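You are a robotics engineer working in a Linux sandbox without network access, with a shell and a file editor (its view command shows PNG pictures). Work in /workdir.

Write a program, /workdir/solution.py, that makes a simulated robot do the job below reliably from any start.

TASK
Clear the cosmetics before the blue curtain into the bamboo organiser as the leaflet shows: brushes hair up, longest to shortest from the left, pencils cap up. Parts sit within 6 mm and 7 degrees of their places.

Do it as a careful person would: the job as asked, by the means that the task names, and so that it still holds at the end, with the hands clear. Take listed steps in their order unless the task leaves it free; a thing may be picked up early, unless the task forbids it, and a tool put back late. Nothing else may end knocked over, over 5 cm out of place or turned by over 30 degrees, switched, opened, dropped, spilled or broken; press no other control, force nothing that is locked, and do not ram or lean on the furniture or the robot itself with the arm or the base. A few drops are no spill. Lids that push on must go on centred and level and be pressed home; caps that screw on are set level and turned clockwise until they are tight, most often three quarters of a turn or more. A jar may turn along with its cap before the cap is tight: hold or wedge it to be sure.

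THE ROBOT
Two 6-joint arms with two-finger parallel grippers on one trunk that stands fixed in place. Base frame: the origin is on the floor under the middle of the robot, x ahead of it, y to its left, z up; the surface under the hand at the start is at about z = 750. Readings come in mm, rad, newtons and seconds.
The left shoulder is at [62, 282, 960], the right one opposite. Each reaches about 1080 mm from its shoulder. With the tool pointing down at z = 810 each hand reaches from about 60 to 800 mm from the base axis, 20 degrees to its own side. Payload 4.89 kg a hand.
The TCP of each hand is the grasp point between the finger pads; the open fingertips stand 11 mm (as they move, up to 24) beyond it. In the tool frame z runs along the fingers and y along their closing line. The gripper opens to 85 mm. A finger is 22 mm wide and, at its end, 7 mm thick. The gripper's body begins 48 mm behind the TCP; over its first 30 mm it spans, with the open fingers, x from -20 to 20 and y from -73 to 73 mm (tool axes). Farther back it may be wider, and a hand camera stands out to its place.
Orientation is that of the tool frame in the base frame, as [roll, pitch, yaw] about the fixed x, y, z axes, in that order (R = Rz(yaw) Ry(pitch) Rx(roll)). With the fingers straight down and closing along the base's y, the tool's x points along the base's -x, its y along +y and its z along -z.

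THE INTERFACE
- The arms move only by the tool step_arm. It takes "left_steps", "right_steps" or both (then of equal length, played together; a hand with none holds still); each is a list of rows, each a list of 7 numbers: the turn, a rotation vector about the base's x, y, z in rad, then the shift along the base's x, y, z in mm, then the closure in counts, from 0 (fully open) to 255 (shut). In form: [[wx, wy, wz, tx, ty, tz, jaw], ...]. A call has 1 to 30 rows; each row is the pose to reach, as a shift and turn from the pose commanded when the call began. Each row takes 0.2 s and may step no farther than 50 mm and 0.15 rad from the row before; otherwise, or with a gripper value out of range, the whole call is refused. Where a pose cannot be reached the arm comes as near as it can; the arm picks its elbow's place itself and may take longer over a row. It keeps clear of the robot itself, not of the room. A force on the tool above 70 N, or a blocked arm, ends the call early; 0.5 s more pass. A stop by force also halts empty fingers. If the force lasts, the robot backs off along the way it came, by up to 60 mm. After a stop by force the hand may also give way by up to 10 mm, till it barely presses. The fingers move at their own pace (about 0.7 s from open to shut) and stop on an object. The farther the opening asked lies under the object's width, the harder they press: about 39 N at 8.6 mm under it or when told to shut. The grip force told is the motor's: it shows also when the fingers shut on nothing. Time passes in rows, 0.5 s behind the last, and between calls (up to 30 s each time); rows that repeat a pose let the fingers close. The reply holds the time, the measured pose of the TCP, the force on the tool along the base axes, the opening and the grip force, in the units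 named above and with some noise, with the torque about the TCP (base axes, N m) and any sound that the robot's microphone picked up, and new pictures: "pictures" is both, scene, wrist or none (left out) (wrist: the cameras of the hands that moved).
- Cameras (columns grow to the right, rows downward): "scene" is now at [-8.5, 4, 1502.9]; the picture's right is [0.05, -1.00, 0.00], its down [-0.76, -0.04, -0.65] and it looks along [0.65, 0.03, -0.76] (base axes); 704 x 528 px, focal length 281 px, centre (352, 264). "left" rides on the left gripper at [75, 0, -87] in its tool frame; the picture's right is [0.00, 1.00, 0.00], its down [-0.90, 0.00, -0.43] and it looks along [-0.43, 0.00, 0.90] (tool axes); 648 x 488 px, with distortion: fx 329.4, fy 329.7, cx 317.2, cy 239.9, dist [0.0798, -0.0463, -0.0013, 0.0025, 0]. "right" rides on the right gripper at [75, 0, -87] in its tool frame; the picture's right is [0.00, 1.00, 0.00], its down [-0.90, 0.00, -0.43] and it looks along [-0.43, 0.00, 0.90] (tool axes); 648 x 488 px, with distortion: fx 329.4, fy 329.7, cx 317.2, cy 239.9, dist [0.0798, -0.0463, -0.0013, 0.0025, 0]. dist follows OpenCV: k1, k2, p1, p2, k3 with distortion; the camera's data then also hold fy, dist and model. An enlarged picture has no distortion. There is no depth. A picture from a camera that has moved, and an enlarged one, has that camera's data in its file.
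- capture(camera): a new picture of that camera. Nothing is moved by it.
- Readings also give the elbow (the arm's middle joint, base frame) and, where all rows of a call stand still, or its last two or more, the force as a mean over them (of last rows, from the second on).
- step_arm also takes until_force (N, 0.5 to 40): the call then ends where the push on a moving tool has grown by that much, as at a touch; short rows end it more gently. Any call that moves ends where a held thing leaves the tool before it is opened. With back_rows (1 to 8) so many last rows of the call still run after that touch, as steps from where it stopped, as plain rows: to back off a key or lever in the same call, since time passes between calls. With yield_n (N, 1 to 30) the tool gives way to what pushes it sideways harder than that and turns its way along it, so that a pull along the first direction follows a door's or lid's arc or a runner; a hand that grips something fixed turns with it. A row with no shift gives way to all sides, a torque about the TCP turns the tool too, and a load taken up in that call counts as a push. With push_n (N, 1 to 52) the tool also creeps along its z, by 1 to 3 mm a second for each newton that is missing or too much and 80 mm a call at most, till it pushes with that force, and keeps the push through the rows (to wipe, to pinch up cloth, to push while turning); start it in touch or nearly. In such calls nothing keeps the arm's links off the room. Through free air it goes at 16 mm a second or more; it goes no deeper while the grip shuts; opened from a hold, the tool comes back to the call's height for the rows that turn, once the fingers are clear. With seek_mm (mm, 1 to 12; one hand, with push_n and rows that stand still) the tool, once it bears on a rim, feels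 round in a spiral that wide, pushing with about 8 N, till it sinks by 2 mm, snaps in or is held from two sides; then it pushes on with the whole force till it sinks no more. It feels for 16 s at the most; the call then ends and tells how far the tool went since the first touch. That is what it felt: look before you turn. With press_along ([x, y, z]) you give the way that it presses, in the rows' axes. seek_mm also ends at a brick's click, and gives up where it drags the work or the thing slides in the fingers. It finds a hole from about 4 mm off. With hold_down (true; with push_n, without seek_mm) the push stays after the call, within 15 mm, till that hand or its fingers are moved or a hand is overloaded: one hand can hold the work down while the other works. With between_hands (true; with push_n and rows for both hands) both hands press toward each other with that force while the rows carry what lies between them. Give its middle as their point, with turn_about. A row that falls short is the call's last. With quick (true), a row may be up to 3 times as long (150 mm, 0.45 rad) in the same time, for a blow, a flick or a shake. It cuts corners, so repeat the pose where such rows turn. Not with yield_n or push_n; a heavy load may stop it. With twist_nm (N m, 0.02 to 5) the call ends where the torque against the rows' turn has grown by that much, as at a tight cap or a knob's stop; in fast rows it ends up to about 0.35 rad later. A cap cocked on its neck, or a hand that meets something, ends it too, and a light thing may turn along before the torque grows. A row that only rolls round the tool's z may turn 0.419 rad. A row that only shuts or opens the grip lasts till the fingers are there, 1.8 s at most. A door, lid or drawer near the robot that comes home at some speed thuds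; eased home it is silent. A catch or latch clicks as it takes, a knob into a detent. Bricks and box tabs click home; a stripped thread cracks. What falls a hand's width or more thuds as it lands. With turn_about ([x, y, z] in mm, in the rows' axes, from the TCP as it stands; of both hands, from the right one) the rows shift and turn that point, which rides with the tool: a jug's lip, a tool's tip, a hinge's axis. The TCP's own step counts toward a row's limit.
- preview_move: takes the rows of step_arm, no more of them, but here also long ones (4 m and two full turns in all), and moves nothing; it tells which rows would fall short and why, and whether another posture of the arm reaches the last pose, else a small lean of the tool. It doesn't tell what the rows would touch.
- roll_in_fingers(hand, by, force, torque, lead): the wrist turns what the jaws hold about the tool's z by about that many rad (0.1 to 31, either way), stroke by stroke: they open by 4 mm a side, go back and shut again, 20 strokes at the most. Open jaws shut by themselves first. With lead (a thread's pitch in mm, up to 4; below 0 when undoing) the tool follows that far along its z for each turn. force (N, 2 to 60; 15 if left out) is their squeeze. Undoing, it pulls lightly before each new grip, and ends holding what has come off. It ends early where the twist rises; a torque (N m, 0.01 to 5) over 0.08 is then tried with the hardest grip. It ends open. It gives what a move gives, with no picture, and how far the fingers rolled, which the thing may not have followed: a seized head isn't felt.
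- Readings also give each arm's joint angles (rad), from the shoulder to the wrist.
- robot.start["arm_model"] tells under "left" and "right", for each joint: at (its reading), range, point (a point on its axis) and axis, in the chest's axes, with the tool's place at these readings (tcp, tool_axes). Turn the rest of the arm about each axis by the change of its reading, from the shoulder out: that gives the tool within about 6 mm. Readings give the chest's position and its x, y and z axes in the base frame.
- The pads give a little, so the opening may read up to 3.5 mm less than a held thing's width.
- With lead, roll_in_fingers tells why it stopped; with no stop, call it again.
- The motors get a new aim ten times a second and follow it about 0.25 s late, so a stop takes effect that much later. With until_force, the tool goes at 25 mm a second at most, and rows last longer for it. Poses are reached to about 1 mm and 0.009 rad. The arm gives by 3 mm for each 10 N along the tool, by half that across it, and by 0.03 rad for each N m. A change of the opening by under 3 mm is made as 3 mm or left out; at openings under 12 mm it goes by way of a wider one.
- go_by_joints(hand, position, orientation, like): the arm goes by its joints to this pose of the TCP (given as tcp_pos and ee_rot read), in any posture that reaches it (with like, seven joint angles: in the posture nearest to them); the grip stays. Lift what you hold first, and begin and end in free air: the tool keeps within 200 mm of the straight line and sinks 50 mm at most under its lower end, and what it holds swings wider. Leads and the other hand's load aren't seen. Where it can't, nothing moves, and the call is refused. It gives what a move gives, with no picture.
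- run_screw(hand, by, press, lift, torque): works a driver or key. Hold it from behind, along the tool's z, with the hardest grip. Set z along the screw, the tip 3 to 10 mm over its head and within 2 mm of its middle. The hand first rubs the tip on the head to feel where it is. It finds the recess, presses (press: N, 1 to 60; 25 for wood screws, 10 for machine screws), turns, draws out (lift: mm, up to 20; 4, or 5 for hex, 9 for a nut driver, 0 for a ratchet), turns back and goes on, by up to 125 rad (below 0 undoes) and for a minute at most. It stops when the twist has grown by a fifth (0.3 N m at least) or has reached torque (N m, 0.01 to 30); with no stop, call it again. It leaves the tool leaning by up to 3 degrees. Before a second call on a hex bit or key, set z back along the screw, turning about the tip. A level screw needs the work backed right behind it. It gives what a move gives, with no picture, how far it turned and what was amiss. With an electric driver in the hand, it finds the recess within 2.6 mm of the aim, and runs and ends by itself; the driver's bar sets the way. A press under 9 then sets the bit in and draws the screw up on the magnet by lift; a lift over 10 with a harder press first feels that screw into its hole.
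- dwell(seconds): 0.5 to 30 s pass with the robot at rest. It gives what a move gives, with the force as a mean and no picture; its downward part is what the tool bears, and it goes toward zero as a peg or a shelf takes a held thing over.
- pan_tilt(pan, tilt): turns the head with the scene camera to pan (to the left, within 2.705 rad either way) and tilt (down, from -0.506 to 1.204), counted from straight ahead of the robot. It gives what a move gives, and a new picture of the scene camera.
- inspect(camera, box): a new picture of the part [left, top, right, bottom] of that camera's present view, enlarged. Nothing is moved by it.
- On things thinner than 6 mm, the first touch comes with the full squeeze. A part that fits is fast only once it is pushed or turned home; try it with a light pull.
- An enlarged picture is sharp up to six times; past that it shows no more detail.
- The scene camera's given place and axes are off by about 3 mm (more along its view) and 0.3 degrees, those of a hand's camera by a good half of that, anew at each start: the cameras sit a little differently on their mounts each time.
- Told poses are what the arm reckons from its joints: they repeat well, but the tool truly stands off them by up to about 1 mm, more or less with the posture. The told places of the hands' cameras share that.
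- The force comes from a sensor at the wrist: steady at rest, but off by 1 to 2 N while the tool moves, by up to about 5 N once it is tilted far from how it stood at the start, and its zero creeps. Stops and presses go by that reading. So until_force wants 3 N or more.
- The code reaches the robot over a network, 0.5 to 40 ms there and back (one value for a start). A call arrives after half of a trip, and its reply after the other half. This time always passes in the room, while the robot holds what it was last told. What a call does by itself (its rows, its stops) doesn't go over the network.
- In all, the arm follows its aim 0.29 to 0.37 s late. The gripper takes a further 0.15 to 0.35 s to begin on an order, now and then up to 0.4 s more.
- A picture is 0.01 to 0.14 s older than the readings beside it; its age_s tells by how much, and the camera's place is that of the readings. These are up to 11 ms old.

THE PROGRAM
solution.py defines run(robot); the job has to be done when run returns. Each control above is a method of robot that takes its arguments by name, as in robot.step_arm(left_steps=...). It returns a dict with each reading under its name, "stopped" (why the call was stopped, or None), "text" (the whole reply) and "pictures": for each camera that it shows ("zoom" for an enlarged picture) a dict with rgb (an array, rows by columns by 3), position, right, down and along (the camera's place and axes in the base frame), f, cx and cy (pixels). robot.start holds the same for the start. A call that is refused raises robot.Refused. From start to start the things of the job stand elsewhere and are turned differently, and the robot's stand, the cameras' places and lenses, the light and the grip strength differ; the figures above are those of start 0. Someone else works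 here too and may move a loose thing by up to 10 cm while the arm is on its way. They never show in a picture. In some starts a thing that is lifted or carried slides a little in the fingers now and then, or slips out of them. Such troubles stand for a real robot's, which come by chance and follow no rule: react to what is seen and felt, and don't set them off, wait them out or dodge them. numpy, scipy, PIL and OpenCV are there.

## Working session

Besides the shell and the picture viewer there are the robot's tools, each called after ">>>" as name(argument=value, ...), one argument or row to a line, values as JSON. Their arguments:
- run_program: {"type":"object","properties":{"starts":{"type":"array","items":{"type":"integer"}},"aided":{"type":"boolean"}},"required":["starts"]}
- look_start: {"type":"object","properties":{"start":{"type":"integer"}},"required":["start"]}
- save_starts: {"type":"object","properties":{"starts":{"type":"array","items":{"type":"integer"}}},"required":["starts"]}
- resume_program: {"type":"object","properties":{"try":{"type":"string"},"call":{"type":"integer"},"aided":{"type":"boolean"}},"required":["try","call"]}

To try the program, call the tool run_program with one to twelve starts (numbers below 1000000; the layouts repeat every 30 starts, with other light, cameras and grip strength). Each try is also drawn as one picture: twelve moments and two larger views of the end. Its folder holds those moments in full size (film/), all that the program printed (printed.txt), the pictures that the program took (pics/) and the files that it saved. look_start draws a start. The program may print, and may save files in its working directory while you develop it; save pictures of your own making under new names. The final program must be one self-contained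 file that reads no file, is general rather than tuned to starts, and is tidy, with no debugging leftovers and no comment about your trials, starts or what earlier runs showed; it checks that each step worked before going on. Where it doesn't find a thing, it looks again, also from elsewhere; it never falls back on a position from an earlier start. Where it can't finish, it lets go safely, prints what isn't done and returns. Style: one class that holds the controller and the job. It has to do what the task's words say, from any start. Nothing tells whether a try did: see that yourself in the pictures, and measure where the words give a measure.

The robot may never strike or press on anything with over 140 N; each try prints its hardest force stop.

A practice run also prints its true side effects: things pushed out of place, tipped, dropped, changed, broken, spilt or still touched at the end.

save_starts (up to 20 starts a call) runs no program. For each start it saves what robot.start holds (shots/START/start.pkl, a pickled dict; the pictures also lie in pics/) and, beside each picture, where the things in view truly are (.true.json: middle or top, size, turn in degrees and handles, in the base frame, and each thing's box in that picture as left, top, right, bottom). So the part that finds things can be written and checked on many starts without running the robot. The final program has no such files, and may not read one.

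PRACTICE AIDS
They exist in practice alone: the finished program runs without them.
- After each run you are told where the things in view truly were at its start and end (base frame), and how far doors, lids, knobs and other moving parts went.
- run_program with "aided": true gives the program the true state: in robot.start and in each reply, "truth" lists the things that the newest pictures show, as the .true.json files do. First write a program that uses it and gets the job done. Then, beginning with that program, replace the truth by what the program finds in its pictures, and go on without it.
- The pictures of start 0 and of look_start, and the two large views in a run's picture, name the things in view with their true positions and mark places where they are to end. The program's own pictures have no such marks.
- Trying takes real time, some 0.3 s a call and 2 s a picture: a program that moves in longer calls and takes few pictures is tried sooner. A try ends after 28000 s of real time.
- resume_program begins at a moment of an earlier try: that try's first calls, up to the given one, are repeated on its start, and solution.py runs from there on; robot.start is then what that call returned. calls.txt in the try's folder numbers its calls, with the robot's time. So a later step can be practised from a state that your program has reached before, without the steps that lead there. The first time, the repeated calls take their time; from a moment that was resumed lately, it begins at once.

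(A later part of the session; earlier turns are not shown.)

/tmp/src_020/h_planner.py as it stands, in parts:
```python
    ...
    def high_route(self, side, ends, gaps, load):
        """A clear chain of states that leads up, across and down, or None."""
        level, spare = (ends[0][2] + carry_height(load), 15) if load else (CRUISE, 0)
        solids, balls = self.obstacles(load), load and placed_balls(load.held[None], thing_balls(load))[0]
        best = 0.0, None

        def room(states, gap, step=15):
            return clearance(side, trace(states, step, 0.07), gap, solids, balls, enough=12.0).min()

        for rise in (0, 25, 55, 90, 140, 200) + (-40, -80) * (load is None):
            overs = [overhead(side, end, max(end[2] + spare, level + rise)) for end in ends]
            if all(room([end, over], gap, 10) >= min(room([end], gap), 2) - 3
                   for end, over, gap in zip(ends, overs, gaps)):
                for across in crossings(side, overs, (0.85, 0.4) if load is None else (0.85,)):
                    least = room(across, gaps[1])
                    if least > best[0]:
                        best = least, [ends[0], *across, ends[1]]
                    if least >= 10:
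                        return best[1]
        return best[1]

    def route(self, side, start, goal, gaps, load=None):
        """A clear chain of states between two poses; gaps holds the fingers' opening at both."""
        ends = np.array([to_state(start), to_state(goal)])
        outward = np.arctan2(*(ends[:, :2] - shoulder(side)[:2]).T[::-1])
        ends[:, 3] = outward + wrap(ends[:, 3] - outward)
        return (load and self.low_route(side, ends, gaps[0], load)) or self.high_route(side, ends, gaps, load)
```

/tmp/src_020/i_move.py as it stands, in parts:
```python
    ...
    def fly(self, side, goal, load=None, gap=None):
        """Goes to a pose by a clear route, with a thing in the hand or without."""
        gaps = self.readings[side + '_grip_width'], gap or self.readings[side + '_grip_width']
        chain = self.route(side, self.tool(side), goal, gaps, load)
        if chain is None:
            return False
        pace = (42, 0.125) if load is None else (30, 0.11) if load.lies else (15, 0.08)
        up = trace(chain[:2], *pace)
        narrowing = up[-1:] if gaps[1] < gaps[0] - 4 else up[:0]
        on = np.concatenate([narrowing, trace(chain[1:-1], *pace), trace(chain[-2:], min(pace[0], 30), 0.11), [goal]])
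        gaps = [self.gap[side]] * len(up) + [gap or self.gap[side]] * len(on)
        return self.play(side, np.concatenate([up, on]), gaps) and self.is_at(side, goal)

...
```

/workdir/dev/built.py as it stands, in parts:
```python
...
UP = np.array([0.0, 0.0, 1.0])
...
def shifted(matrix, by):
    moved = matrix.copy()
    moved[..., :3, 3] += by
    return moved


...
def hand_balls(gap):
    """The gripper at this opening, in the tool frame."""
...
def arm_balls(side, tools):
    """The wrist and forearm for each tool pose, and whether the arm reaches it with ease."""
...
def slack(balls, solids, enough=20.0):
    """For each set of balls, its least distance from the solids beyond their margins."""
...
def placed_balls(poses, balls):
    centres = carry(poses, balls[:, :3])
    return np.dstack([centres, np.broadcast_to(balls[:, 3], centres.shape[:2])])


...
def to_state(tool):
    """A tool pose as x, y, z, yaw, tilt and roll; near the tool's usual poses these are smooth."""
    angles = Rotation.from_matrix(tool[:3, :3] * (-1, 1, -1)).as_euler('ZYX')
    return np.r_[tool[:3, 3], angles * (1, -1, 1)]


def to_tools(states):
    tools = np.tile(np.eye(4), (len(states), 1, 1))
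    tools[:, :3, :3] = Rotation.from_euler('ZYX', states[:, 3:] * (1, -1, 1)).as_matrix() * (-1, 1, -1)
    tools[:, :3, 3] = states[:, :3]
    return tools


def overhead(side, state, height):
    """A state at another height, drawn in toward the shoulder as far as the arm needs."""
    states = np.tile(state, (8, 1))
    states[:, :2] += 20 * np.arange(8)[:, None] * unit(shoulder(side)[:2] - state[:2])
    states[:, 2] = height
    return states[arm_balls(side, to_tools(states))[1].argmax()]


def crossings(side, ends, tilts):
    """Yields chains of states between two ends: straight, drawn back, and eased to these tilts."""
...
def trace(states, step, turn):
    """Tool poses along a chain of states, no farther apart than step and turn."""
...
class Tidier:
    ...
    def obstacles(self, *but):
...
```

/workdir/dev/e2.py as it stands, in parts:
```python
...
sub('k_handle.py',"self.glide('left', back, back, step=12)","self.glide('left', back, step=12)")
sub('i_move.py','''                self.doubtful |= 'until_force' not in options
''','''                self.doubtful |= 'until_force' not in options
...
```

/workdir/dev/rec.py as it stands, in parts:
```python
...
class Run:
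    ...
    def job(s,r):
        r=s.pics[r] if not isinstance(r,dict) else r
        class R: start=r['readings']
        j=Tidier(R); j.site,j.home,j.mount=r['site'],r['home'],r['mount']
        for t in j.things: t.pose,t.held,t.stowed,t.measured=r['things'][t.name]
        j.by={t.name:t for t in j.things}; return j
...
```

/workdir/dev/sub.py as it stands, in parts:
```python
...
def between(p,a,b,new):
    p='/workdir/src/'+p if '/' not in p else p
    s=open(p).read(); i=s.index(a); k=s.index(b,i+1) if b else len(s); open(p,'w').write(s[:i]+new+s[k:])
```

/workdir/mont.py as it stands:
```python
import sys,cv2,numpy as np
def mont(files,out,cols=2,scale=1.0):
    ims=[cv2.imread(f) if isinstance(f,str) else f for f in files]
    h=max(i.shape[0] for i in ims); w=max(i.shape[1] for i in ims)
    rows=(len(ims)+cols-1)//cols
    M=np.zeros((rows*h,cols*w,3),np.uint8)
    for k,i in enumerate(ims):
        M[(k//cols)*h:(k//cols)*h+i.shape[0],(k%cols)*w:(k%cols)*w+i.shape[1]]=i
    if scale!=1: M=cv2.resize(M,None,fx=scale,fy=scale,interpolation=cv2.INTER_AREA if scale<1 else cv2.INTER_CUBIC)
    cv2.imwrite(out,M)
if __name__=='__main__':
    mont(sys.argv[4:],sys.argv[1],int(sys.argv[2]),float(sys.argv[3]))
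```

```bash
cd /workdir; cat src/ca_see.py
```

```text
# ---------------------------------------------------------------- pictures

def project(view, points):
    """Pixel positions (array indices) of points in the base frame."""
    local = (points - view.eye) @ view.axes
    depth = np.maximum(local[..., 2], np.hypot(local[..., 0], local[..., 1]) / 6 + 1e-3)
    x, y = local[..., 0] / depth, local[..., 1] / depth
    k1, k2, p1, p2, k3 = view.dist
    r = np.minimum(x * x + y * y, 2.0)
    gain = 1 + r * (k1 + r * (k2 + r * k3))
    u = x * gain + 2 * p1 * x * y + p2 * (r + 2 * x * x)
    v = y * gain + 2 * p2 * x * y + p1 * (r + 2 * y * y)
    return np.stack([u * view.fx + view.cx - 0.5, v * view.fy + view.cy - 0.5], -1)


def sample(image, pixels):
    """The image's values at these pixel positions, zero outside it."""
    flat = pixels.reshape(-1, 2).astype(np.float32)
    padded = np.concatenate([flat, np.zeros((-len(flat) % 1024, 2), np.float32)])
    values = cv2.remap(image, padded.reshape(-1, 1024, 2), None, cv2.INTER_LINEAR)
    return values.reshape(len(padded), -1)[:len(flat)].reshape(pixels.shape[:-1] + image.shape[2:])


def make_view(picture):
    """A picture with its camera, its edges, and a mask of what is not hidden."""
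    rgb = picture['rgb'].astype(np.float32)
    log = np.log(cv2.GaussianBlur(rgb, (0, 0), 0.8) + 12)
    gx, gy = (cv2.Sobel(log, -1, *order) / 8 for order in ((1, 0), (0, 1)))
    return SimpleNamespace(
        eye=np.array(picture['position']),
        axes=np.column_stack([picture['right'], picture['down'], picture['along']]),
        fx=picture['f'], fy=picture.get('fy') or picture['f'], cx=picture['cx'], cy=picture['cy'],
        dist=np.zeros(5) if picture.get('dist') is None else picture['dist'],
        log=log, free=np.ones(rgb.shape[:2], np.float32),
        edges=np.dstack([(gx * gx).mean(2), (gx * gy).mean(2), (gy * gy).mean(2)]))


def remounted(view, mount):
    """The view with its camera shifted and turned in its own axes."""
    return SimpleNamespace(**vars(view) | dict(
        eye=view.eye + view.axes @ mount[:3], axes=view.axes @ pose(turn=mount[3:])[:3, :3]))


def hide(view, points):
    """Marks the part of the picture that something with these corners covers."""
    if ((points - view.eye) @ view.axes[:, 2] > 5).any():
        pixels = np.clip(project(view, points), -4000, 4000).astype(np.int32)
        hull = cv2.convexHull(pixels)
        cv2.fillConvexPoly(view.free, hull, 0)
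        cv2.polylines(view.free, [hull], True, 0, 3)


def hide_thing(view, thing, at):
    hide(view, carry(at, thing.mesh[0][:, ::4].reshape(-1, 3)))


def hide_organiser(view, site):
    for low, high, top in TIERS:
        hide(view, carry(site, list(itertools.product(*zip((*low, TABLE), (*high, top))))))


def hide_hand(view, tool, gap):
    balls = placed_balls(tool[None], hand_balls(gap))[0]
    depths = (balls[:, :3] - view.eye) @ view.axes[:, 2]
    for pixel, depth, radius in zip(project(view, balls[:, :3]), depths, balls[:, 3]):
        if depth > 45:
            cv2.circle(view.free, (int(pixel[0]), int(pixel[1])), int(view.fx * radius / depth) + 2, 0, -1)


def section(thing, radius):
    """The outline of a thing's cross-section where it has this radius."""
    angles = np.linspace(0, 2 * np.pi, 48, endpoint=False)
    ring = np.column_stack([np.cos(angles), np.sin(angles)])
    if thing.square and radius > 0.7 * thing.parts[0][1]:
        ring /= (ring ** 8).sum(1, keepdims=True) ** (1 / 8)
    if radius > thing.parts[0][2]:
        ring *= 1 + thing.lobes * np.cos(3 * angles)[:, None]
    return radius * ring


def mesh(thing):
    """A thing's visible surface as rings of points, and which of the rings show as lines."""
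    knots, tints, low = [(0.0, 0.0)], [], 0.0
    for high, r_low, r_high, tint in thing.looks:
        for knot in (low, r_low), (high, r_high):
            if knot != knots[-1]:
                knots.append(knot)
                tints.append(tint)
        low = high
    knots.append((low, 0.0))
    tints.append(tints[-1])
    ways = unit(np.diff(knots, axis=0))
    lines = ((ways[1:] * ways[:-1]).sum(1) < 0.6) | (np.array(tints[1:]) != np.array(tints[:-1]))
    return np.array([np.column_stack([section(thing, r), np.full(48, s)]) for s, r in knots]), lines


def outline(thing, eye):
    """The edges that a thing shows to an eye in its own frame: middles and vectors."""
    rings, lines = thing.mesh
    onward = np.roll(rings, -1, 1)
    normals = np.cross(onward[:-1] - rings[1:], onward[1:] - rings[:-1])
    faces = (normals * (eye - rings[1:])).sum(-1) > 0
    across = (faces[1:] != faces[:-1]) | (faces[1:] & lines[:, None])
    pieces = [np.stack([rings[1:-1], onward[1:-1]], 2)[across][::2 if thing.lies else 1]]
    for k, j in zip(*np.nonzero(faces != np.roll(faces, 1, 1))):
        count = int(np.linalg.norm(rings[k + 1, j] - rings[k, j]) / 4) + 2
        line = np.linspace(rings[k, j], rings[k + 1, j], count)
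        pieces.append(np.stack([line[:-1], line[1:]], 1))
    pieces = np.concatenate(pieces)
    points = pieces.mean(1)
    seen = (points[:, 2] > (thing.depth if thing.stowed else -1)) & (points[:, 2] < thing.firm + 0.1)
    for ring in rings[1:-1]:
        share = (ring[0, 2] - points[:, 2]) / (eye[2] - points[:, 2] + 1e-6)
        crossing = points[:, :2] + share[:, None] * (eye[:2] - points[:, :2])
        inner = np.linalg.norm(ring[:, :2], axis=1).min()
        seen &= (share < 1e-3) | (share > 1) | (np.linalg.norm(crossing, axis=1) > inner - 0.3)
    return points[seen], (pieces[:, 1] - pieces[:, 0])[seen]


def edge_scores(view, thing, poses):
    """For each pose, how well the thing's outline lies on edges (0 to 1); the share in view."""
    centre = poses[len(poses) // 2]
    points, vectors = outline(thing, carry(np.linalg.inv(centre), view.eye))
    along = project(view, carry(centre, points + vectors / 2)) - project(
        view, carry(centre, points - vectors / 2))
    weights = np.linalg.norm(along, axis=1)
    tx, ty = unit(along).T
    pixels = project(view, carry(poses, points))
    edges = sample(view.edges, pixels)
    across = (edges * np.column_stack([ty * ty, -2 * tx * ty, tx * tx])).sum(-1)
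    strength = np.sqrt(np.maximum(2 * across - edges[..., 0] - edges[..., 2], 0))
    free = sample(view.free, pixels)
    seen = free[len(poses) // 2] @ weights
    evidence = (strength / (strength + 0.06) - PRESENT) * free  # what is hidden tells nothing
    return PRESENT + evidence @ weights / max(seen, 0.2 * weights.sum()), seen / weights.sum()


def fit_outline(view, thing, pose_of, *stages):
    """Searches the parameters of pose_of (in mm), within the spans of one stage after the other.

    Returns the pose with the best outline, its score and the share of the outline in view.
    """
    reach = np.max(stages, 0).astype(float)
    best = np.zeros(len(reach))
    step = max(1.3 * np.linalg.norm(middle(thing, pose_of(best[None])[0]) - view.eye) / view.fx, 0.55)
    rounds = [(np.array(spans), step) for spans in stages]
    for spans, step in rounds + [(np.minimum(reach, step), step / 2), (np.minimum(reach, step / 3), step / 6)]:
        axes = [step * np.arange(-count, count + 1) for count in np.ceil(spans / step - 1e-6)]
        trials = best + np.array(list(itertools.product(*axes)))
        scores, share = edge_scores(view, thing, pose_of(trials))
        pick = np.argmax(scores - 0.01 * ((trials / (reach + 1e-6)) ** 2).sum(1))
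        best = trials[pick]
    return pose_of(best[None])[0], scores[pick], share


class Thing:
    """One of the cosmetics: its row of THINGS, and what is known of it now."""

    square, lobes, turns, slant = False, 0.0, 0, ()
    rest = seam = ferrule = nozzle = None

    @property
    def tall(self):
        return self.length > 100 and not self.lies

    def __init__(self, name):
        self.name, self.looks = name, THINGS[name]['parts']
        vars(self).update(THINGS[name])
        self.length, self.lies, self.mesh = self.parts[-1][0], self.rest is not None, mesh(self)
        self.firm = self.looks[-2 if 'brush' in name else -1][0]  # where a brush's hair begins
        self.depth = self.hole[2] - FLOOR
        self.pose = None  # where it rests, if that is known
        self.held = None  # its pose in the tool frame while it is carried
        self.measured = False  # whether a hand's camera has made out its place and turn
        self.stowed = False
        self.decoys = []  # places where something else was taken for it


def tint_maps(view, grid):
    """For each tint, how well each pixel matches it (0 to 1); grid holds points of the table."""
    red, green, blue = cv2.split(view.log)
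    features = np.dstack([(red + green + blue) / 3, red - green, blue - green,
                          red - green + 0.4 * (blue - green)])
    points = grid[::4, ::4].reshape(-1, 3)
    pixels = project(view, points)
    shown = sample(view.free, pixels) > 0.99
    if shown.sum() < 30:
        return None
    features -= np.median(sample(features, pixels[shown]), 0)
    maps, softness = {}, np.array([0.35, 0.09, 0.09, 0.1], np.float32)
    for tint, ranges in TINTS.items():
        low, high = np.array(ranges, np.float32).T
        maps[tint] = (1 - np.maximum(low - features, features - high).clip(0) / softness).clip(0).prod(2)
    per_mm = view.fx / np.median(np.linalg.norm(points[shown] - view.eye, axis=1))
    thin, wide, broad = (2 * int(half * per_mm) + 3 for half in (1.6, 3.5, 16))
    light = cv2.morphologyEx(features[..., 0] * view.free, cv2.MORPH_OPEN, np.ones((thin, thin)))
    around = cv2.medianBlur((128 + 80 * light.clip(-1.5, 0.3)).astype(np.uint8), broad)
    unshaded = 0.3 + 0.7 * cv2.erode(view.free, np.ones((wide, wide)))
    maps['black'] = (((around.astype(np.float32) - 128) / 80 - light) / 0.45).clip(0, 1) * unshaded
    return maps


def probes(thing):
    """Points on and beside a thing, its x toward the eye, each with a tint and a weight."""
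    found, low = [], 0.0

    def slice_at(s, r, tint, weight):
        if thing.lies:
            found.append(((0, 0, s), tint, weight))
        else:
            found.extend(((r * np.cos(a), r * np.sin(a), s), tint, weight / 3) for a in (-1, 0, 1))
        beside = 1.3 * r + 3 if thing.lies else r + 5 + 4 * thing.square
        found.extend(((0, y, s), tint, -weight / (2 if thing.lies else 4)) for y in (beside, -beside))

    for high, r_low, r_high, tint in thing.looks:
        count = max(2, round((high - low) / 8))
        for share in (np.arange(count) + 0.5) / count if tint else ():
            slice_at(low + share * (high - low), r_low + share * (r_high - r_low), tint, 1.0)
        low = high
    first, last = thing.looks[0], thing.looks[-1]
    if thing.lies:
        for beyond in (5, 10):
            slice_at(-beyond, first[1], first[3], -1.0)
            slice_at(low + beyond, last[2], last[3], -1.0 if last[3] else 0)
    else:
        for a in (-0.7, 0, 0.7):
            way = np.array([np.cos(a), np.sin(a), 0])
            found += [(way * (first[1] + 6), first[3], -0.5), (low * UP - way * (last[2] + 7), last[3], -0.4),
                      (low * UP - way * last[2] * 0.7, last[3], 0.7)]
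    groups = {}
    for point, tint, weight in found:
        if tint:
            groups.setdefault(tint, []).append((np.array(point, float), weight))
    return groups


def blend(scores, groups):
    """One score from those of a thing's tints; a thing must show all of them."""
    sizes = {tint: sum(w for point, w in marks if w >= 0.6 or 0.3 < w < 0.4) for tint, marks in groups.items()}
    total = sum(np.sqrt(size) for size in sizes.values())
    return np.exp(sum(np.log(np.clip(scores[tint] / size, 0.1, 1)) * float(np.sqrt(size) / total)
                      for tint, size in sizes.items()))


def search_table(view, maps, thing, grid):
    """The places on a grid of table points (2 mm apart) that look most like the thing."""
    groups = probes(thing)
    rows, columns = grid.shape[:2]
    best, yaws = np.zeros((rows, columns), np.float32), np.zeros((rows, columns))
    if thing.lies:
        pixels = project(view, grid + UP * np.mean(thing.rest))
        plans = {tint: np.pad(sample(cv2.GaussianBlur(maps[tint] * view.free, (0, 0), 1), pixels), 60)
                 for tint in groups}
        for yaw in np.arange(0, np.pi if thing.seam else 2 * np.pi, 4.0 / thing.length):
            at = resting_pose(thing, 0, 0, yaw)
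            scores = {tint: np.zeros_like(best) for tint in groups}
            for tint, marks in groups.items():
                for point, weight in marks:
                    i, j = np.rint(carry(at, point)[:2] / 2).astype(int) + 60
                    scores[tint] += weight * plans[tint][i:i + rows, j:j + columns]
            score = blend(scores, groups)
            score[:int(abs(np.cos(yaw)) * thing.length / 6) + 2] = 0  # it would hang over the edge
            yaws[score > best] = yaw
            best = np.maximum(best, score)
    else:
        toward = unit((view.eye - grid) * (1, 1, 0))
        aside = np.cross(UP, toward)
        seen = {tint: maps[tint] * view.free for tint in groups}
        best = blend({tint: sum(w * sample(seen[tint], project(view, grid + x * toward + y * aside + z * UP))
                                for (x, y, z), w in marks) for tint, marks in groups.items()}, groups)
    peaks = []
    for _ in range(6):
        i, j = np.unravel_index(best.argmax(), best.shape)
        at = resting_pose(thing, *grid[i, j, :2], yaws[i, j])
        if best[i, j] < 0.25:
            break
        peaks.append((float(best[i, j]), at))
        local = carry(np.linalg.inv(at), grid)
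        best[(np.hypot(local[..., 0] * (not thing.lies), local[..., 1]) < (8 if thing.lies else 25))
             & (np.abs(local[..., 2] - thing.length / 2) < thing.length / 2 + 5)] = 0
    return peaks


def scan_table(views, thing, grid):
    """Where on a grid of table points a standing thing's outline fits best, and how well."""
    best = 0.0, None
    for i, j in itertools.product(*(range(0, count, 17) for count in grid.shape[:2])):
        points = grid[i:i + 17, j:j + 17].reshape(-1, 3)
        poses = shifted(np.tile(np.eye(4), (len(points), 1, 1)), points)
        fits = (edge_scores(view, thing, poses) for view in views)
        evidence = sum((scores - PRESENT) * share for scores, share in fits)
        for decoy in thing.decoys:
            evidence[np.linalg.norm(middle(thing, poses) - decoy, axis=1) < 12] = 0
        if evidence.max() > best[0]:
            best = evidence.max(), poses[evidence.argmax()]
    return best


def skin(view, thing, at, along, radius):
    """The pixels of the side of a stick that faces the camera: rows across it, columns along it."""
    toward = unit(carry(np.linalg.inv(at), view.eye) * (1, 1, 0))
    angles = np.linspace(-0.9, 0.9, 19)[:, None]
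    arc = radius * (np.cos(angles) * toward + np.sin(angles) * np.cross(UP, toward))
    return project(view, carry(at, arc[:, None] + along[:, None] * UP))


def ferrule_shift(view, thing, at, reach):
    """How far beyond its place in this pose a black brush's bright ferrule begins; 0 if unseen."""
    shifts = np.arange(-reach - 20, reach + 20, 0.25)
    pixels = skin(view, thing, at, thing.ferrule + shifts, radius_at(thing, thing.ferrule))
    light = sample(view.log, pixels).mean((0, 2))
    steps = sum(np.convolve(light, np.repeat((1, -1), count) / count, 'same') for count in (12, 80))
    steps *= (np.abs(shifts) < reach) * (sample(view.free, pixels).mean(0) > 0.5)
    return shifts[steps.argmax()] if steps.max() > 0.8 else 0.0


def ferrule_width(view, thing, at):
    """The width of the bright band where a black brush has its ferrule; 0 if there is none."""
    across = np.arange(-6.4, 6.5, 0.2)
    points = [[(0, y, thing.ferrule + s) for s in range(19, 31)] for y in across]
    light = np.median(sample(view.log, project(view, carry(at, points))).mean(2), 1)
    left, right = np.array_split(np.gradient(cv2.blur(light, (1, 3))[:, 0]), 2)
    bright = light[np.abs(across) < 1.5].mean() - min(light[0], light[-1]) > 0.5
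    return 0.2 * (len(left) - left.argmax() + right.argmin()) * bright


def fit_resting(view, thing, at, span, any_turn=True):
    """Refines the pose of a thing on the table. Returns it, its score and the share in view."""
    centre, way = middle(thing, at), unit(at[:3, 2 if thing.lies else 0] * (1, 1, 0))
    lever = thing.length / 2 if thing.lies else 3.0 if thing.lobes else 12.0

    def pose_of(rows):
        turns = flat_poses(rows / lever)
        along = turns[:, :3, :3] @ way if thing.lies else way
        turns[:, :3, 3] = centre + rows[:, :1] * along + rows[:, 1:2] * np.cross(UP, way)
        return turns @ shifted(at, -centre)

    if thing.ferrule:
        at = fit_outline(view, thing, pose_of, (0, span, span))[0]
        way = unit(at[:3, 2] * (1, 1, 0))
        at = shifted(at, way * ferrule_shift(view, thing, at, 5 * span))
        centre = middle(thing, at)
        return fit_outline(view, thing, pose_of, (0, 1.5, 1.5))
    if thing.lies:
        return fit_outline(view, thing, pose_of, (0, span, span), (2.5 * span, 0, 0), (1, 1, 1))
    if not (thing.lobes or thing.square):
        return fit_outline(view, thing, pose_of, (span, span, 0))
    if not any_turn:
        return fit_outline(view, thing, pose_of, (span, span, 0), (1, 1, 1))
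    turn = 1.05 if thing.lobes else 0.8
    return fit_outline(view, thing, pose_of, (span, span, 0), (2.5, 2.5, turn * lever), (1, 1, 1))


def fit_leaning(view, thing, at):
    """Refines the pose of a thing in its hole; a stick may lean to either side of the view."""
    toward = unit((view.eye - at[:3, 3]) * (1, 1, 0))

    def pose_of(rows):
        leans = np.tile(at, (len(rows), 1, 1))
        leans[:, :3, :3] = Rotation.from_rotvec(rows * toward / thing.length).as_matrix() @ at[:3, :3]
        return leans

    if thing.lies:
        return fit_outline(view, thing, pose_of, (0.09 * thing.length,))
    return fit_resting(view, thing, at, 2.5, False)


def overlap(thing, at, other, other_at):
    """Whether two things at these poses would largely take up the same room."""
    shares = [np.mean(slack(placed_balls(a_at[None], thing_balls(a))[0][:, None],
                            thing_solids(b, b_at, 0)) < -1)
              for a, a_at, b, b_at in ((thing, at, other, other_at), (other, other_at, thing, at))]
    return max(shares) > 0.3


def reversed_pose(thing, at):
    """A lying thing's pose, end for end."""
    return resting_pose(thing, *middle(thing, at)[:2], heading(thing, at) + np.pi)


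def candidates(view, maps, thing, grid):
    """Yields poses at which a picture may show the thing, each with its quality."""
    for match, at in search_table(view, maps, thing, grid):
        if all(np.linalg.norm(middle(thing, at) - decoy) > 12 for decoy in thing.decoys):
            fits = [fit_resting(view, thing, at, 4)]
            if thing.lies and not thing.seam and len(probes(thing)) == 1:
                fits.append(fit_resting(view, thing, reversed_pose(thing, at), 5))
            at, score, share = max(fits, key=lambda fit: fit[1])
            yield thing, at, np.sqrt(match * min(share + 0.15, 1)) * score


def identify(views, group, grid):
    """The likeliest poses of these things in some pictures, no two on the same spot."""
    tinted, choices = [(view, tint_maps(view, grid)) for view in views], []
    for thing in group:
        found = [one for view, maps in tinted if maps for one in candidates(view, maps, thing, grid)]
        found.sort(key=lambda one: -one[2])
        choices.append([one for one in found[:4] if one[2] > LIKELY] + [None])
    clashes = {(id(a), id(b)) for ones, others in itertools.combinations(choices, 2)
               for a in ones[:-1] for b in others[:-1] if overlap(*a[:2], *b[:2])}
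    picks = ([one for one in pick if one] for pick in itertools.product(*choices))
    return max((pick for pick in picks
                if not any((id(a), id(b)) in clashes for a, b in itertools.combinations(pick, 2))),
               key=lambda pick: sum(one[2] - LIKELY for one in pick))


def cap_evidence(view, thing, at):
    """Above 0 where a pencil's print lies toward this pose's foot and its seam toward the top."""
    along = np.linspace(0, thing.length, 4 * int(thing.length) + 1)
    strip = sample(view.log, skin(view, thing, at, along, thing.parts[0][1])).mean(2)
    strip = cv2.GaussianBlur(strip, (0, 0), 1.2)
    busy = np.abs(np.gradient(strip, axis=1)).mean(0)
    groove = np.median(cv2.blur(strip, (15, 1)) - strip, 0)
    printed, seam = np.abs(along / thing.length - 0.3) < 0.11, np.abs(along - thing.seam) < 2
    print_ratio = np.log(np.median(busy[printed]) / np.median(busy[printed[::-1]]))
    if abs(print_ratio) > 0.5:
        return print_ratio
    return 10 * (groove[seam].max() - groove[seam[::-1]].max())


def nozzle_turn(view, thing, at):
    """The turn about its axis that lays a pump bottle's nozzle on the white streak, or None."""
    reach, height = thing.nozzle
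    turns = np.arange(-np.pi, np.pi, 0.01)
    poses = at @ flat_poses(turns[:, None] * UP)
    lines = [[(x, y, height - 2.5 * (x / reach) ** 3) for x in np.linspace(15, reach - 2, 10)]
             for y in (-1.5, 0, 1.5, -4.5, 4.5)]
    pixels = project(view, carry(poses, np.reshape(lines, (-1, 3)))).reshape(len(turns), 5, -1, 2)
    reds, free = sample(view.log[..., 0], pixels), sample(view.free, pixels) > 0.99
    contrast = np.minimum(reds[:, :3].mean(1)[:, None] - reds[:, 3:], 0.8).mean(1) * free.all(1)
    scores = contrast.mean(1)
    peak = turns[scores.argmax()]
    top = (scores - 0.8 * scores.max()).clip(0) * (np.abs(wrap(turns - peak)) < 0.2)
    return peak + top @ wrap(turns - peak) / top.sum() if scores.max() > 0.3 else None


def turned_right(view, thing, at):
    """A resting thing's pose with its cap, nozzle or front the right way round, or None."""
    if thing.seam:
        evidence = cap_evidence(view, thing, at)
        return None if abs(evidence) < 0.1 else at if evidence > 0 else reversed_pose(thing, at)
    if thing.nozzle:
        turn = nozzle_turn(view, thing, at)
        return None if turn is None else at @ spin(turn)
    if thing.square:
        return at @ spin(-np.pi / 2 * np.round(heading(thing, at) / (np.pi / 2)))
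    return at
```

```bash
cd /workdir; export OMP_NUM_THREADS=1 OPENBLAS_NUM_THREADS=1; cat dev/lib.py | head -40; cat > dev/n1.py <<'E'
from rec import *
np.set_printoptions(suppress=True,precision=2,linewidth=170)
R=Run(sys.argv[1])
r=[r for r in R.rec if r['kind']=='noroute'][0]
j=R.job(r); side=r['side']; a,b=r['a'],r['b']
print(side,to_state(a),to_state(b),j.site[:3,3],r['readings'][side+'_grip_width'])
gap=r['readings'][side+'_grip_width']
solids=j.obstacles()
for dz in (0,10,20,40,60,100,145):
    t=shifted(a,dz*UP)
    arm,easy=arm_balls(side,t[None])
    hb=placed_balls(t[None],hand_balls(gap))
    print(dz,easy,[ (k,round(float(slack(np.concatenate([hb,arm],1),[s],20.)[0]),1)) for k,s in enumerate(solids) if slack(np.concatenate([hb,arm],1),[s],20.)[0]<10])
E
cd dev; python3 n1.py 020_start81; python3 n1.py 020_start84; grep -n "NOROUTE" ../runs/020_start81*/log.txt | head -3;  grep -n -B12 -A6 "NOROUTE" ../runs/020_start81*/log.txt | head -40 | cut -c1-200
```

```text
import glob, json, os, sys
import numpy as np, cv2
sys.path+=['/workdir','/workdir/dev']
_src=''.join(open(f).read() for f in sorted(glob.glob('/workdir/src/*.py')))
open('/workdir/dev/built.py','w').write(_src)
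from built import *
from pv import load, truth, OFF, gam
from mont import mont
np.set_printoptions(suppress=True,linewidth=170,precision=2)
def true_things(s):
    T=truth(s); out={}
    for n in THINGS:
        t=Thing(n)
        if n not in T: continue
        c=T[n]['centre']; t.pose=resting_pose(t,c[0],c[1],np.radians(T[n]['yaw']+OFF.get(n,90))); out[n]=t
    return out,np.array(T['bamboo organiser']['centre'][:2]+[0.])
def draw(im,view,t,at=None,col=(0,255,255),k=1):
    at=t.pose if at is None else at
    P,V=outline(t,carry(np.linalg.inv(at),view.eye))
    for u,v in project(view,carry(at,P)):
        if abs(u)<5000 and abs(v)<5000: cv2.circle(im,(int((u+.5)*k),int((v+.5)*k)),0,col,-1)
CAM=np.eye(4); CAM[:3,:3]=np.column_stack([[0,1,0],unit(np.array([-.9,0,-.43])),unit(np.array([-.43,0,.9]))]); CAM[:3,3]=(75,0,-87)
def tool_of(p):
    M=np.eye(4); M[:3,:3]=np.column_stack([p['right'],p['down'],p['along']]); M[:3,3]=p['position']; return M@np.linalg.inv(CAM)
def shots(run):
    """[(camera, plain or None, [zooms])] in order"""
    out=[]
    for f in sorted(glob.glob(run+'/pics/*.png'))[3:]:
        k=f.split('_')[-1][:-4]
        if k=='zoom' and json.load(open(f[:-3]+'json'))['position'][2]>1400:
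            if out[-1][0]!='scene': out.append(('scene',None,[]))
        if k=='zoom': out[-1][2].append(f)
        else: out.append((k,f,[]))
    return out
def hview(f,mount=np.zeros(6),gap=85):
    p=load(f); v=remounted(make_view(p),mount)
    if p['position'][2]<1400: hide_hand(v,tool_of(p),gap)
    return v
left [697.6  169.   854.9    1.75   1.07  -0.01] [ 400.  540. 1120.    0.   -0.    0.] [661.86 363.84  -0.08] 14.3
0 [ True] [(48, 7.0), (49, 6.6), (53, -4.0)]
10 [ True] [(53, -8.2)]
20 [ True] [(53, -8.2)]
40 [ True] [(53, -2.7)]
60 [ True] []
100 [ True] []
145 [ True] []
left [471.4  185.2  960.1   -0.     0.75   0.  ] [472.19 335.5  959.88   0.3    0.75   0.  ] [511.99 265.39  -0.12] 85.2
0 [ True] []
10 [ True] []
20 [ True] []
40 [ True] []
60 [ True] []
100 [ True] []
145 [ True] []
330: 382  681.3 NOROUTE left [697.6 169.  854.9   1.8   1.1  -0. ] [ 400.  540. 1120.    0.   -0.    0.]
333: 382  681.3 NOROUTE left [697.6 169.  854.9   1.8   1.1  -0. ] [ 400.  540. 1120.    0.   -0.    0.]
336: 382  681.3 NOROUTE left [697.6 169.  854.9   1.8   1.1  -0. ] [ 400.  540. 1120.    0.   -0.    0.]
318- 370  659.9    feel (0.8,) True left to go [-0.1 -0.2  3.7] F [ 1.3 -0.4  0. ]
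319- 372  662.1 GRASP lip liner True w 8.4 24.8
320- 375  669.0    organiser [-0.7  0.4  0. ] yaw 2.5 sup 0.49 [661.2 364.2  -0.1]
321- 377  673.5    feel (1.2, 4.0) False left to go [-0.3  0.4  0.4] F [ 0.3 -2.9  1. ]
322- 378  675.6    feel (4.0, 7.0) False left to go [ 0.3 -0.8 -0.1] F [ 0.2 -3.1  0.7]
323- 379  678.7    stop stopped in row 13 (left hand): the force on the tool changed by as muc [] [691.9 203.4 835.9] [ 0.3 -3.   1.6] 8.4
324- 379  678.7    feel (0.8, 3.0) True left to go [0.3 0.3 7.4] F [ 0.3 -3.   1.6]
325- 380  679.9    RELEASE lip liner foot [ 0.5  0.7 -0.5] lean [-0.2 -0.3]
326- 380  679.9 INSERT lip liner True w 14.3 24.8
327- 382  681.3    fit_leaning lip liner () d [ 0.  -0.1 -0. ] score 0.58 share 1.00 true-est [-0.5  0.4 -2.4] tilt 0 yaw -78.0
328- 382  681.3 WITHDRAW lip liner None w 14.3 24.8
329- 382  681.3 PLAN toner bottle -> ('toner bottle', 'right', 'room 8.0 gap 65', array([ 818. , -433.1,  849. ,   -9.9,   59.8,    0. ]), array([631.9,  -6.4, 835.5])) 0.1s
330: 382  681.3 NOROUTE left [697.6 169.  854.9   1.8   1.1  -0. ] [ 400.  540. 1120.    0.   -0.    0.]
331- 382  681.3 GRASP toner bottle False w 14.3 24.8
332- 382  681.3 PLAN toner bottle -> ('toner bottle', 'right', 'room 8.0 gap 65', array([ 819.1, -430.6,  849. ,  -39.8,   59.8,    0. ]), array([631.9,  -6.4, 835.5])) 0.1s
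333: 382  681.3 NOROUTE left [697.6 169.  854.9   1.8   1.1  -0. ] [ 400.  540. 1120.    0.   -0.    0.]
334- 382  681.3 GRASP toner bottle False w 14.3 24.8
335- 382  681.3 PLAN toner bottle -> ('toner bottle', 'right', 'room 8.0 gap 65', array([ 818. , -433.1,  849. ,   -9.9,   59.8,    0. ]), array([631.9,  -6.4, 835.5])) 0.1s
336: 382  681.3 NOROUTE left [697.6 169.  854.9   1.8   1.1  -0. ] [ 400.  540. 1120.    0.   -0.    0.]
337- 382  681.3 GRASP toner bottle False w 14.3 24.8
338- 382  681.3 PLAN toner bottle -> ('toner bottle', 'right', 'room 8.0 gap 65', array([ 819.1, -430.6,  849. ,  -39.8,   59.8,    0. ]), array([631.9,  -6.4, 835.5])) 0.1s
339: 382  681.3 NOROUTE left [697.6 169.  854.9   1.8   1.1  -0. ] [ 400.  540. 1120.    0.   -0.    0.]
340- 382  681.3 GRASP toner bottle False w 14.3 24.8
341- 382  681.3 PLAN toner bottle -> None 1.0s
342: 382  681.3 NOROUTE left [697.6 169.  854.9   1.8   1.1  -0. ] [ 599.   101.3 1000.    -0.3    0.     0. ]
343: 382  681.3 NOROUTE left [697.6 169.  854.9   1.8   1.1  -0. ] [ 560.3  124.2 1000.    -0.3    0.     0. ]
344: 382  681.3 NOROUTE left [697.6 169.  854.9   1.8   1.1  -0. ] [ 521.6  147.1 1000.    -0.3    0.     0. ]
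345: 382  681.3 NOROUTE left [697.6 169.  854.9   1.8   1.1  -0. ] [ 400.  540. 1120.    0.   -0.    0.]
346: 382  681.3 NOROUTE left [697.6 169.  854.9   1.8   1.1  -0. ] [ 400.  540. 1120.    0.   -0.    0.]
347: 382  681.3 NOROUTE left [697.6 169.  854.9   1.8   1.1  -0. ] [ 400.  540. 1120.    0.   -0.    0.]
348: 382  681.3 NOROUTE left [697.6 169.  854.9   1.8   1.1  -0. ] [ 521.6  147.1 1000.    -0.3    0.     0. ]
349: 382  681.3 NOROUTE left [697.6 169.  854.9   1.8   1.1  -0. ] [ 400.  540. 1120.    0.   -0.    0.]
350: 382  681.3 NOROUTE left [697.6 169.  854.9   1.8   1.1  -0. ] [ 400.  540. 1120.    0.   -0.    0.]
351: 382  681.3 NOROUTE left [697.6 169.  854.9   1.8   1.1  -0. ] [ 400.  540. 1120.    0.   -0.    0.]
352: 382  681.3 NOROUTE left [697.6 169.  854.9   1.8   1.1  -0. ] [ 400.  540. 1120.    0.   -0.    0.]
353: 382  681.3 NOROUTE left [697.6 169.  854.9   1.8   1.1  -0. ] [ 560.3  124.2 1000.    -0.3    0.     0. ]
354: 382  681.3 NOROUTE left [697.6 169.  854.9   1.8   1.1  -0. ] [ 521.6  147.1 1000.    -0.3    0.     0. ]
355: 382  681.3 NOROUTE left [697.6 169.  854.9   1.8   1.1  -0. ] [ 400.  540. 1120.    0.   -0.    0.]
356: 382  681.3 NOROUTE left [697.6 169.  854.9   1.8   1.1  -0. ] [ 400.  540. 1120.    0.   -0.    0.]
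357: 382  681.3 NOROUTE left [697.6 169.  854.9   1.8   1.1  -0. ] [ 400.  540. 1120.    0.   -0.    0.]
```

```bash
cd /workdir; cat dev/sub.py; cat > /tmp/e1.py <<'E'
import sys; sys.path.append('/workdir/dev')
from sub import *
between('h_planner.py','''        for rise in (0, 25, 55, 90, 140, 200) + (-40, -80) * (load is None):
''','''    def route(self, side''','''        for back in (0,) if load else (0, 30, 60):
            start = ends[0] - back * np.r_[to_tools(ends)[0, :3, 2], 0, 0, 0]
            for rise in (0, 25, 55, 90, 140, 200) + (-40, -80) * (load is None):
                overs = [overhead(side, end, max(end[2] + spare, level + rise)) for end in (start, ends[1])]
                legs = [ends[0], start, overs[0]], [ends[1], overs[1]]
                if all(room(leg, gap, 10) >= min(room(leg[:1], gap), 2) - 3 for leg, gap in zip(legs, gaps)):
                    for across in crossings(side, overs, (0.85, 0.4) if load is None else (0.85,)):
                        least = room(across, gaps[1])
                        if least > best[0]:
                            best = least, [ends[0], start, *across, ends[1]]
                        if least >= 10:
                            return best[1]
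            if best[1]:
                break
        return best[1]

''')
E
cat dev/build.sh; grep -l . runs/01[89]*/printed.txt runs/020*/printed.txt | while read f; do echo "$(dirname $f | xargs basename): $(tail -1 $f | cut -c1-200)"; done
```

```text
def sub(p,a,b,n=1):
    p='/workdir/src/'+p if '/' not in p else p
    s=open(p).read(); assert a in s,(p,a); open(p,'w').write(s.replace(a,b,n))
def between(p,a,b,new):
    p='/workdir/src/'+p if '/' not in p else p
    s=open(p).read(); i=s.index(a); k=s.index(b,i+1) if b else len(s); open(p,'w').write(s[:i]+new+s[k:])
#!/bin/bash
# build.sh [extra files]: solution.py = src parts + extras
cd /workdir; cat src/*.py "$@" > solution.py; python3 -m py_compile solution.py
018_start0: t 2859 calls 1805 noplan eyebrow pencil; grasp lotion pump bottle failed@409; grasp lotion pump bottle failed@415; grasp lotion pump bottle failed@421; grasp lotion pump bottle failed@427; grasp lotio
018_start1: t 4240 calls 2852 insert eyeliner brush failed@147; grasp eyeliner brush failed@157; insert eyeliner brush failed@198; grasp eyeliner brush failed@208; grasp lotion pump bottle failed@493; grasp lotio
018_start13: t 3867 calls 2457 insert blush brush failed@189; insert blush brush failed@233; insert blush brush failed@275; insert blush brush failed@318; insert blush brush failed@360; grasp lotion pump bottle fa
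018_start16: t 3159 calls 1849 grasp lotion pump bottle failed@363; grasp lotion pump bottle failed@365; grasp lotion pump bottle failed@367; grasp lotion pump bottle failed@369; grasp lotion pump bottle failed@37
018_start19: t 2206 calls 1283 insert blush brush failed@213; insert eyebrow pencil failed@403; lose eyebrow pencil@404; grasp lotion pump bottle failed@486; grasp lotion pump bottle failed@496; grasp lotion pump 
018_start22: t 2887 calls 1837 insert blush brush failed@217; grasp lotion pump bottle failed@460; grasp lotion pump bottle failed@470; grasp lotion pump bottle failed@480; grasp lotion pump bottle failed@490; gra
018_start25: t 3115 calls 2216 noroute@10; lose lotion pump bottle@394; grasp toner bottle failed@394; lose lotion pump bottle@411; grasp toner bottle failed@411; lose lotion pump bottle@428; grasp toner bottle fa
018_start27: t 3333 calls 2296 noroute@10; insert eyeliner brush failed@125; insert eyeliner brush failed@168; insert eyebrow brush failed@245; grasp lotion pump bottle failed@523; grasp lotion pump bottle failed@
018_start28: t 4219 calls 2630 insert powder brush failed@118; insert powder brush failed@169; insert powder brush failed@219; insert powder brush failed@267; insert powder brush failed@317; insert powder brush fa
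018_start3: t 3572 calls 2133 grasp foundation bottle failed@118; grasp foundation bottle failed@121; grasp foundation bottle failed@124; grasp foundation bottle failed@127; grasp foundation bottle failed@130; gr
018_start5: t 1612 calls 1033 lose lotion pump bottle@424; grasp lotion pump bottle failed@424; lose lotion pump bottle@435; grasp lotion pump bottle failed@435; lose lotion pump bottle@446; grasp lotion pump bot
018_start9: t 2337 calls 1439 insert powder brush failed@103; grasp blush brush failed@202; grasp blush brush failed@205; grasp blush brush failed@208; grasp blush brush failed@211; grasp blush brush failed@229; 
019_start62: t 1197 calls 611 grasp eyeliner brush failed@103; grasp lip brush failed@238; insert cleansing balm jar failed@532
019_start64: t 992 calls 543 grasp blush brush failed@161; grasp blush brush failed@177
019_start66: t 957 calls 522 insert lip liner failed@363; lose lip liner@364
019_start67: t 1097 calls 572 insert lotion pump bottle failed@416; insert lotion pump bottle failed@442
019_start68: t 955 calls 526 insert face cream jar failed@394; lose face cream jar@396; insert face powder jar failed@451; lose face powder jar@452; insert foundation bottle failed@496
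019_start70: t 1051 calls 552 insert lip liner failed@378
019_start71: t 1058 calls 564 grasp lip brush failed@205; grasp eyeshadow brush failed@268
019_start72: t 1864 calls 1099 grasp eyeliner brush failed@86; insert toner bottle failed@374; insert face cream jar failed@444; lose face cream jar@446; lose foundation bottle@452; lose foundation bottle@470; gra
019_start74: t 1035 calls 547 grasp lip brush failed@198
019_start75: t 1351 calls 730 grasp eyeliner brush failed@124; insert lip brush failed@230; insert lip brush failed@247; lose lip brush@278; grasp lotion pump bottle failed@508; insert lotion pump bottle failed@56
019_start77: t 916 calls 501 
019_start78: t 1053 calls 548 
020_start102: t 900 calls 492 insert face cream jar failed@405; lose face cream jar@406
020_start105: t 933 calls 512 lose lip brush@34
020_start80: t 908 calls 496 
020_start81: t 681 calls 382 noroute@382; grasp toner bottle failed@382; noroute@382; grasp toner bottle failed@382; noroute@382; grasp toner bottle failed@382; noroute@382; grasp toner bottle failed@382; noplan t
020_start83: t 949 calls 497 grasp lotion pump bottle failed@374; grasp lotion pump bottle failed@380
020_start84: t 1002 calls 523 lose lip brush@35; noroute@520
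020_start86: t 1033 calls 554 
020_start89: t 1100 calls 571 lose lip brush@197; insert face powder jar failed@509; lose face powder jar@511
020_start90: t 960 calls 503 
020_start93: t 976 calls 509 
020_start94: t 919 calls 503 
020_start99: t 1290 calls 713 grasp blush brush failed@145; insert foundation bottle failed@497; lose foundation bottle@498
```

```bash
cd /workdir; export OMP_NUM_THREADS=1 OPENBLAS_NUM_THREADS=1; cat >> /tmp/e1.py <<'E'
sub('h_planner.py','"""A clear chain of states that leads up, across and down, or None."""','"""A clear chain of states that leads back if need be, up, across and down, or None."""')
sub('i_move.py','up = trace(chain[:2], *pace)','up = trace(chain[:3], *pace)')
sub('i_move.py','trace(chain[1:-1], *pace)','trace(chain[2:-1], *pace)')
E
python3 /tmp/e1.py; cd dev; cat >> n1.py <<'E'
import time; t0=time.time(); c=j.route(side,a,b,(gap,gap)); print(time.time()-t0); print(c and np.array(c))
E
python3 n1.py 020_start81 | tail -9;  python3 n1.py 020_start84 | tail -9; ./ctx.sh 020_start83 368 388 170; ./ctx.sh 020_start99 138 150 170; ./ctx.sh 020_start89 188 204 170
```

```text
0.04075312614440918
[[ 697.6   169.    854.9     1.75    1.07   -0.01]
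 [ 702.16  143.13  869.38    1.75    1.07   -0.01]
 [ 702.16  143.13 1000.      1.75    1.07   -0.01]
 [ 702.16  143.13 1000.      1.75    1.07   -0.01]
 [ 551.08  341.56 1060.      0.88    0.53   -0.  ]
 [ 400.    540.   1120.      0.     -0.      0.  ]
 [ 400.    540.   1120.      0.     -0.      0.  ]
 [ 400.    540.   1120.      0.     -0.      0.  ]]
0 [ True] []
10 [ True] []
20 [ True] []
40 [ True] []
60 [ True] []
100 [ True] []
145 [ True] []
0.6494152545928955
None
== 020_start83 368-388
368 RELEASE toner bottle foot [-0.4  0.2  0.5] lean [ 0.1 -0.3]
368 INSERT toner bottle True w 59.5 64.3
370 fit_resting toner bottle (2.5, False) d [ 2.   0.7 -0. ] score 0.49 share 1.00 true-est [-0.6 -1.5 -8.2] tilt 0 yaw -17.0
370 fit_leaning toner bottle () d [ 2.   0.7 -0. ] score 0.49 share 1.00 true-est [-0.6 -1.5 -8.2] tilt 0 yaw -17.0
370 WITHDRAW toner bottle None w 59.5 64.3
370 PLAN lotion pump bottle -> ('lotion pump bottle', 'left', 'room 8.0 gap 64', array([ 626. , -360.2,  841. , -119.4,   59.8,    0. ]), None) 0.0s
373 fit_resting lotion pump bottle (8, False) d [-2.3 -1.1  0. ] score 0.51 share 0.62 true-est [ -1.9  -2.4 -10.5] tilt 0 yaw 118.0
374 fit_resting lotion pump bottle (1.5, False) d [1.4 0.7 0. ] score 0.39 share 0.61 true-est [ -1.   -1.1 -10.5] tilt 0 yaw 118.0
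374 GRASP lotion pump bottle False w 85.2 64.3
376 fit_resting lotion pump bottle (8, True) d [ 0.2 -1.2  0. ] score 0.65 share 1.00 true-est [  0.3  -1.3 -10.5] tilt 0 yaw 118.0
377 fit_resting lotion pump bottle (1.5, False) d [-0.1  0.8  0. ] score 0.62 share 1.00 true-est [ -0.1  -0.7 -10.5] tilt 0 yaw 118.0
377 nozzle_turn lotion pump bottle -0.01
377 PLAN lotion pump bottle -> ('lotion pump bottle', 'left', 'room 8.0 gap 64', array([ 625.7, -359.8,  841. , -119.4,   59.8,    0. ]), None) 0.0s
379 fit_resting lotion pump bottle (8, False) d [-2.4 -0.7  0. ] score 0.50 share 0.62 true-est [ -1.9  -2.4 -10.5] tilt 0 yaw 118.0
380 fit_resting lotion pump bottle (1.5, False) d [1.3 0.8 0. ] score 0.39 share 0.61 true-est [ -1.2  -1.1 -10.5] tilt 0 yaw 118.0
380 GRASP lotion pump bottle False w 85.2 64.3
382 fit_resting lotion pump bottle (8, True) d [ 0.  -1.2  0. ] score 0.65 share 1.00 true-est [  0.5  -1.7 -10.5] tilt 0 yaw 118.0
383 fit_resting lotion pump bottle (1.5, False) d [-0.2  0.9  0. ] score 0.63 share 1.00 true-est [ -0.1  -1.1 -10.5] tilt 0 yaw 118.0
383 nozzle_turn lotion pump bottle 0.009
383 PLAN lotion pump bottle -> ('lotion pump bottle', 'left', 'room 8.0 gap 64', array([ 618. , -363. ,  841. ,   -9.9,   59.8,    0. ]), array([631.4,  46.1, 832.5])) 0.
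385 fit_resting lotion pump bottle (8, False) d [ 2.7 -1.3  0. ] score 0.52 share 0.62 true-est [  2.8  -0.9 -10.5] tilt 0 yaw 118.0
386 fit_resting lotion pump bottle (1.5, False) d [-0.4  0.4  0. ] score 0.42 share 0.61 true-est [  2.4  -0.7 -10.5] tilt 0 yaw 118.0
== 020_start99 138-150
138 feel (0.8, 3.0) True left to go [-0.  -0.2  9.9] F [-1.4  0.1  2.5]
139 RELEASE eyebrow brush foot [-0.1  0.1  1.9] lean [ 0.1 -0.2]
139 INSERT eyebrow brush True w 18.0 85.2
141 fit_leaning eyebrow brush () d [ 0.   0.2 -0. ] score 0.75 share 1.00 true-est [ 0.8 -0.2  0.8] tilt 0 yaw -160.0
141 WITHDRAW eyebrow brush None w 18.0 85.2
141 PLAN blush brush -> ('blush brush', 'left', 'room 2.9 gap 25', array([ 805. , -186.6,  777.1,  -19.5,   17.1,    0. ]), array([652.3, -29.6, 757. ])) 0.4s
144 fit_resting blush brush (8, False) d [ 0.1 -0.2 13.8] score 0.73 share 0.82 true-est [-13.8   4.2   0. ] tilt 89 yaw 160.0
144 fit_resting blush brush (8, False) d [ 0.1 -0.   7.3] score 0.71 share 0.90 true-est [-20.7   6.7   0. ] tilt 89 yaw 160.0
144 fit_resting blush brush (8, False) d [-0. -0.  0.] score 0.71 share 0.90 true-est [-20.7   6.7   0. ] tilt 89 yaw 160.0
145 fit_resting blush brush (1.5, False) d [ 0.  -0.   0.5] score 0.68 share 0.90 true-est [-21.2   6.8   0. ] tilt 89 yaw 160.0
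145 GRASP blush brush False w 85.2 85.2
147 fit_resting blush brush (8, True) d [ -0.2   0.1 -21.8] score 0.82 share 1.00 true-est [-0.7 -0.5  0. ] tilt 89 yaw 160.0
147 fit_resting blush brush (8, True) d [-0.  -0.  -0.7] score 0.82 share 1.00 true-est [-0.  -0.8  0. ] tilt 89 yaw 160.0
148 fit_resting blush brush (1.5, False) d [0.  0.1 1. ] score 0.78 share 1.00 true-est [-1.  -0.5  0. ] tilt 89 yaw 160.0
148 PLAN blush brush -> ('blush brush', 'left', 'room 3.1 gap 25', array([ 805.1, -186.7,  777.1,  -19.5,   17.1,    0. ]), array([652.3, -29.6, 757. ])) 0.2s
150 fit_resting blush brush (8, False) d [-0.   0.1  0. ] score 0.81 share 0.69 true-est [-1.  -0.6  0. ] tilt 89 yaw 160.0
== 020_start89 188-204
189 fit_resting lip brush (8, False) d [0. 0. 0.] score 0.67 share 1.00 true-est [-0.2  1.6 -0.4] tilt 89 yaw 152.0
190 fit_resting lip brush (1.5, False) d [0.  0.  0.2] score 0.72 share 1.00 true-est [-0.5  1.7 -0.4] tilt 89 yaw 152.0
193 feel (4.5, 4.0) False left to go [-0.3  0.3 -0.3] F [-0.6  0.4  1.2]
194 feel (0.8,) True left to go [-0.3  0.2  3.5] F [-0.2  0.   1.4]
196 GRASP lip brush True w 7.3 25.5
197 stop stopped in row 18 (left hand): the held thing left the tool; the comma [] [543.2   7.7 810.8] [-0.1 -0.4  0.3] 0.0
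197 LOSE lip brush
197 LAY_DOWN lip brush None w 0.0 25.5
203 search 1 found ['lip brush'] missing []
```

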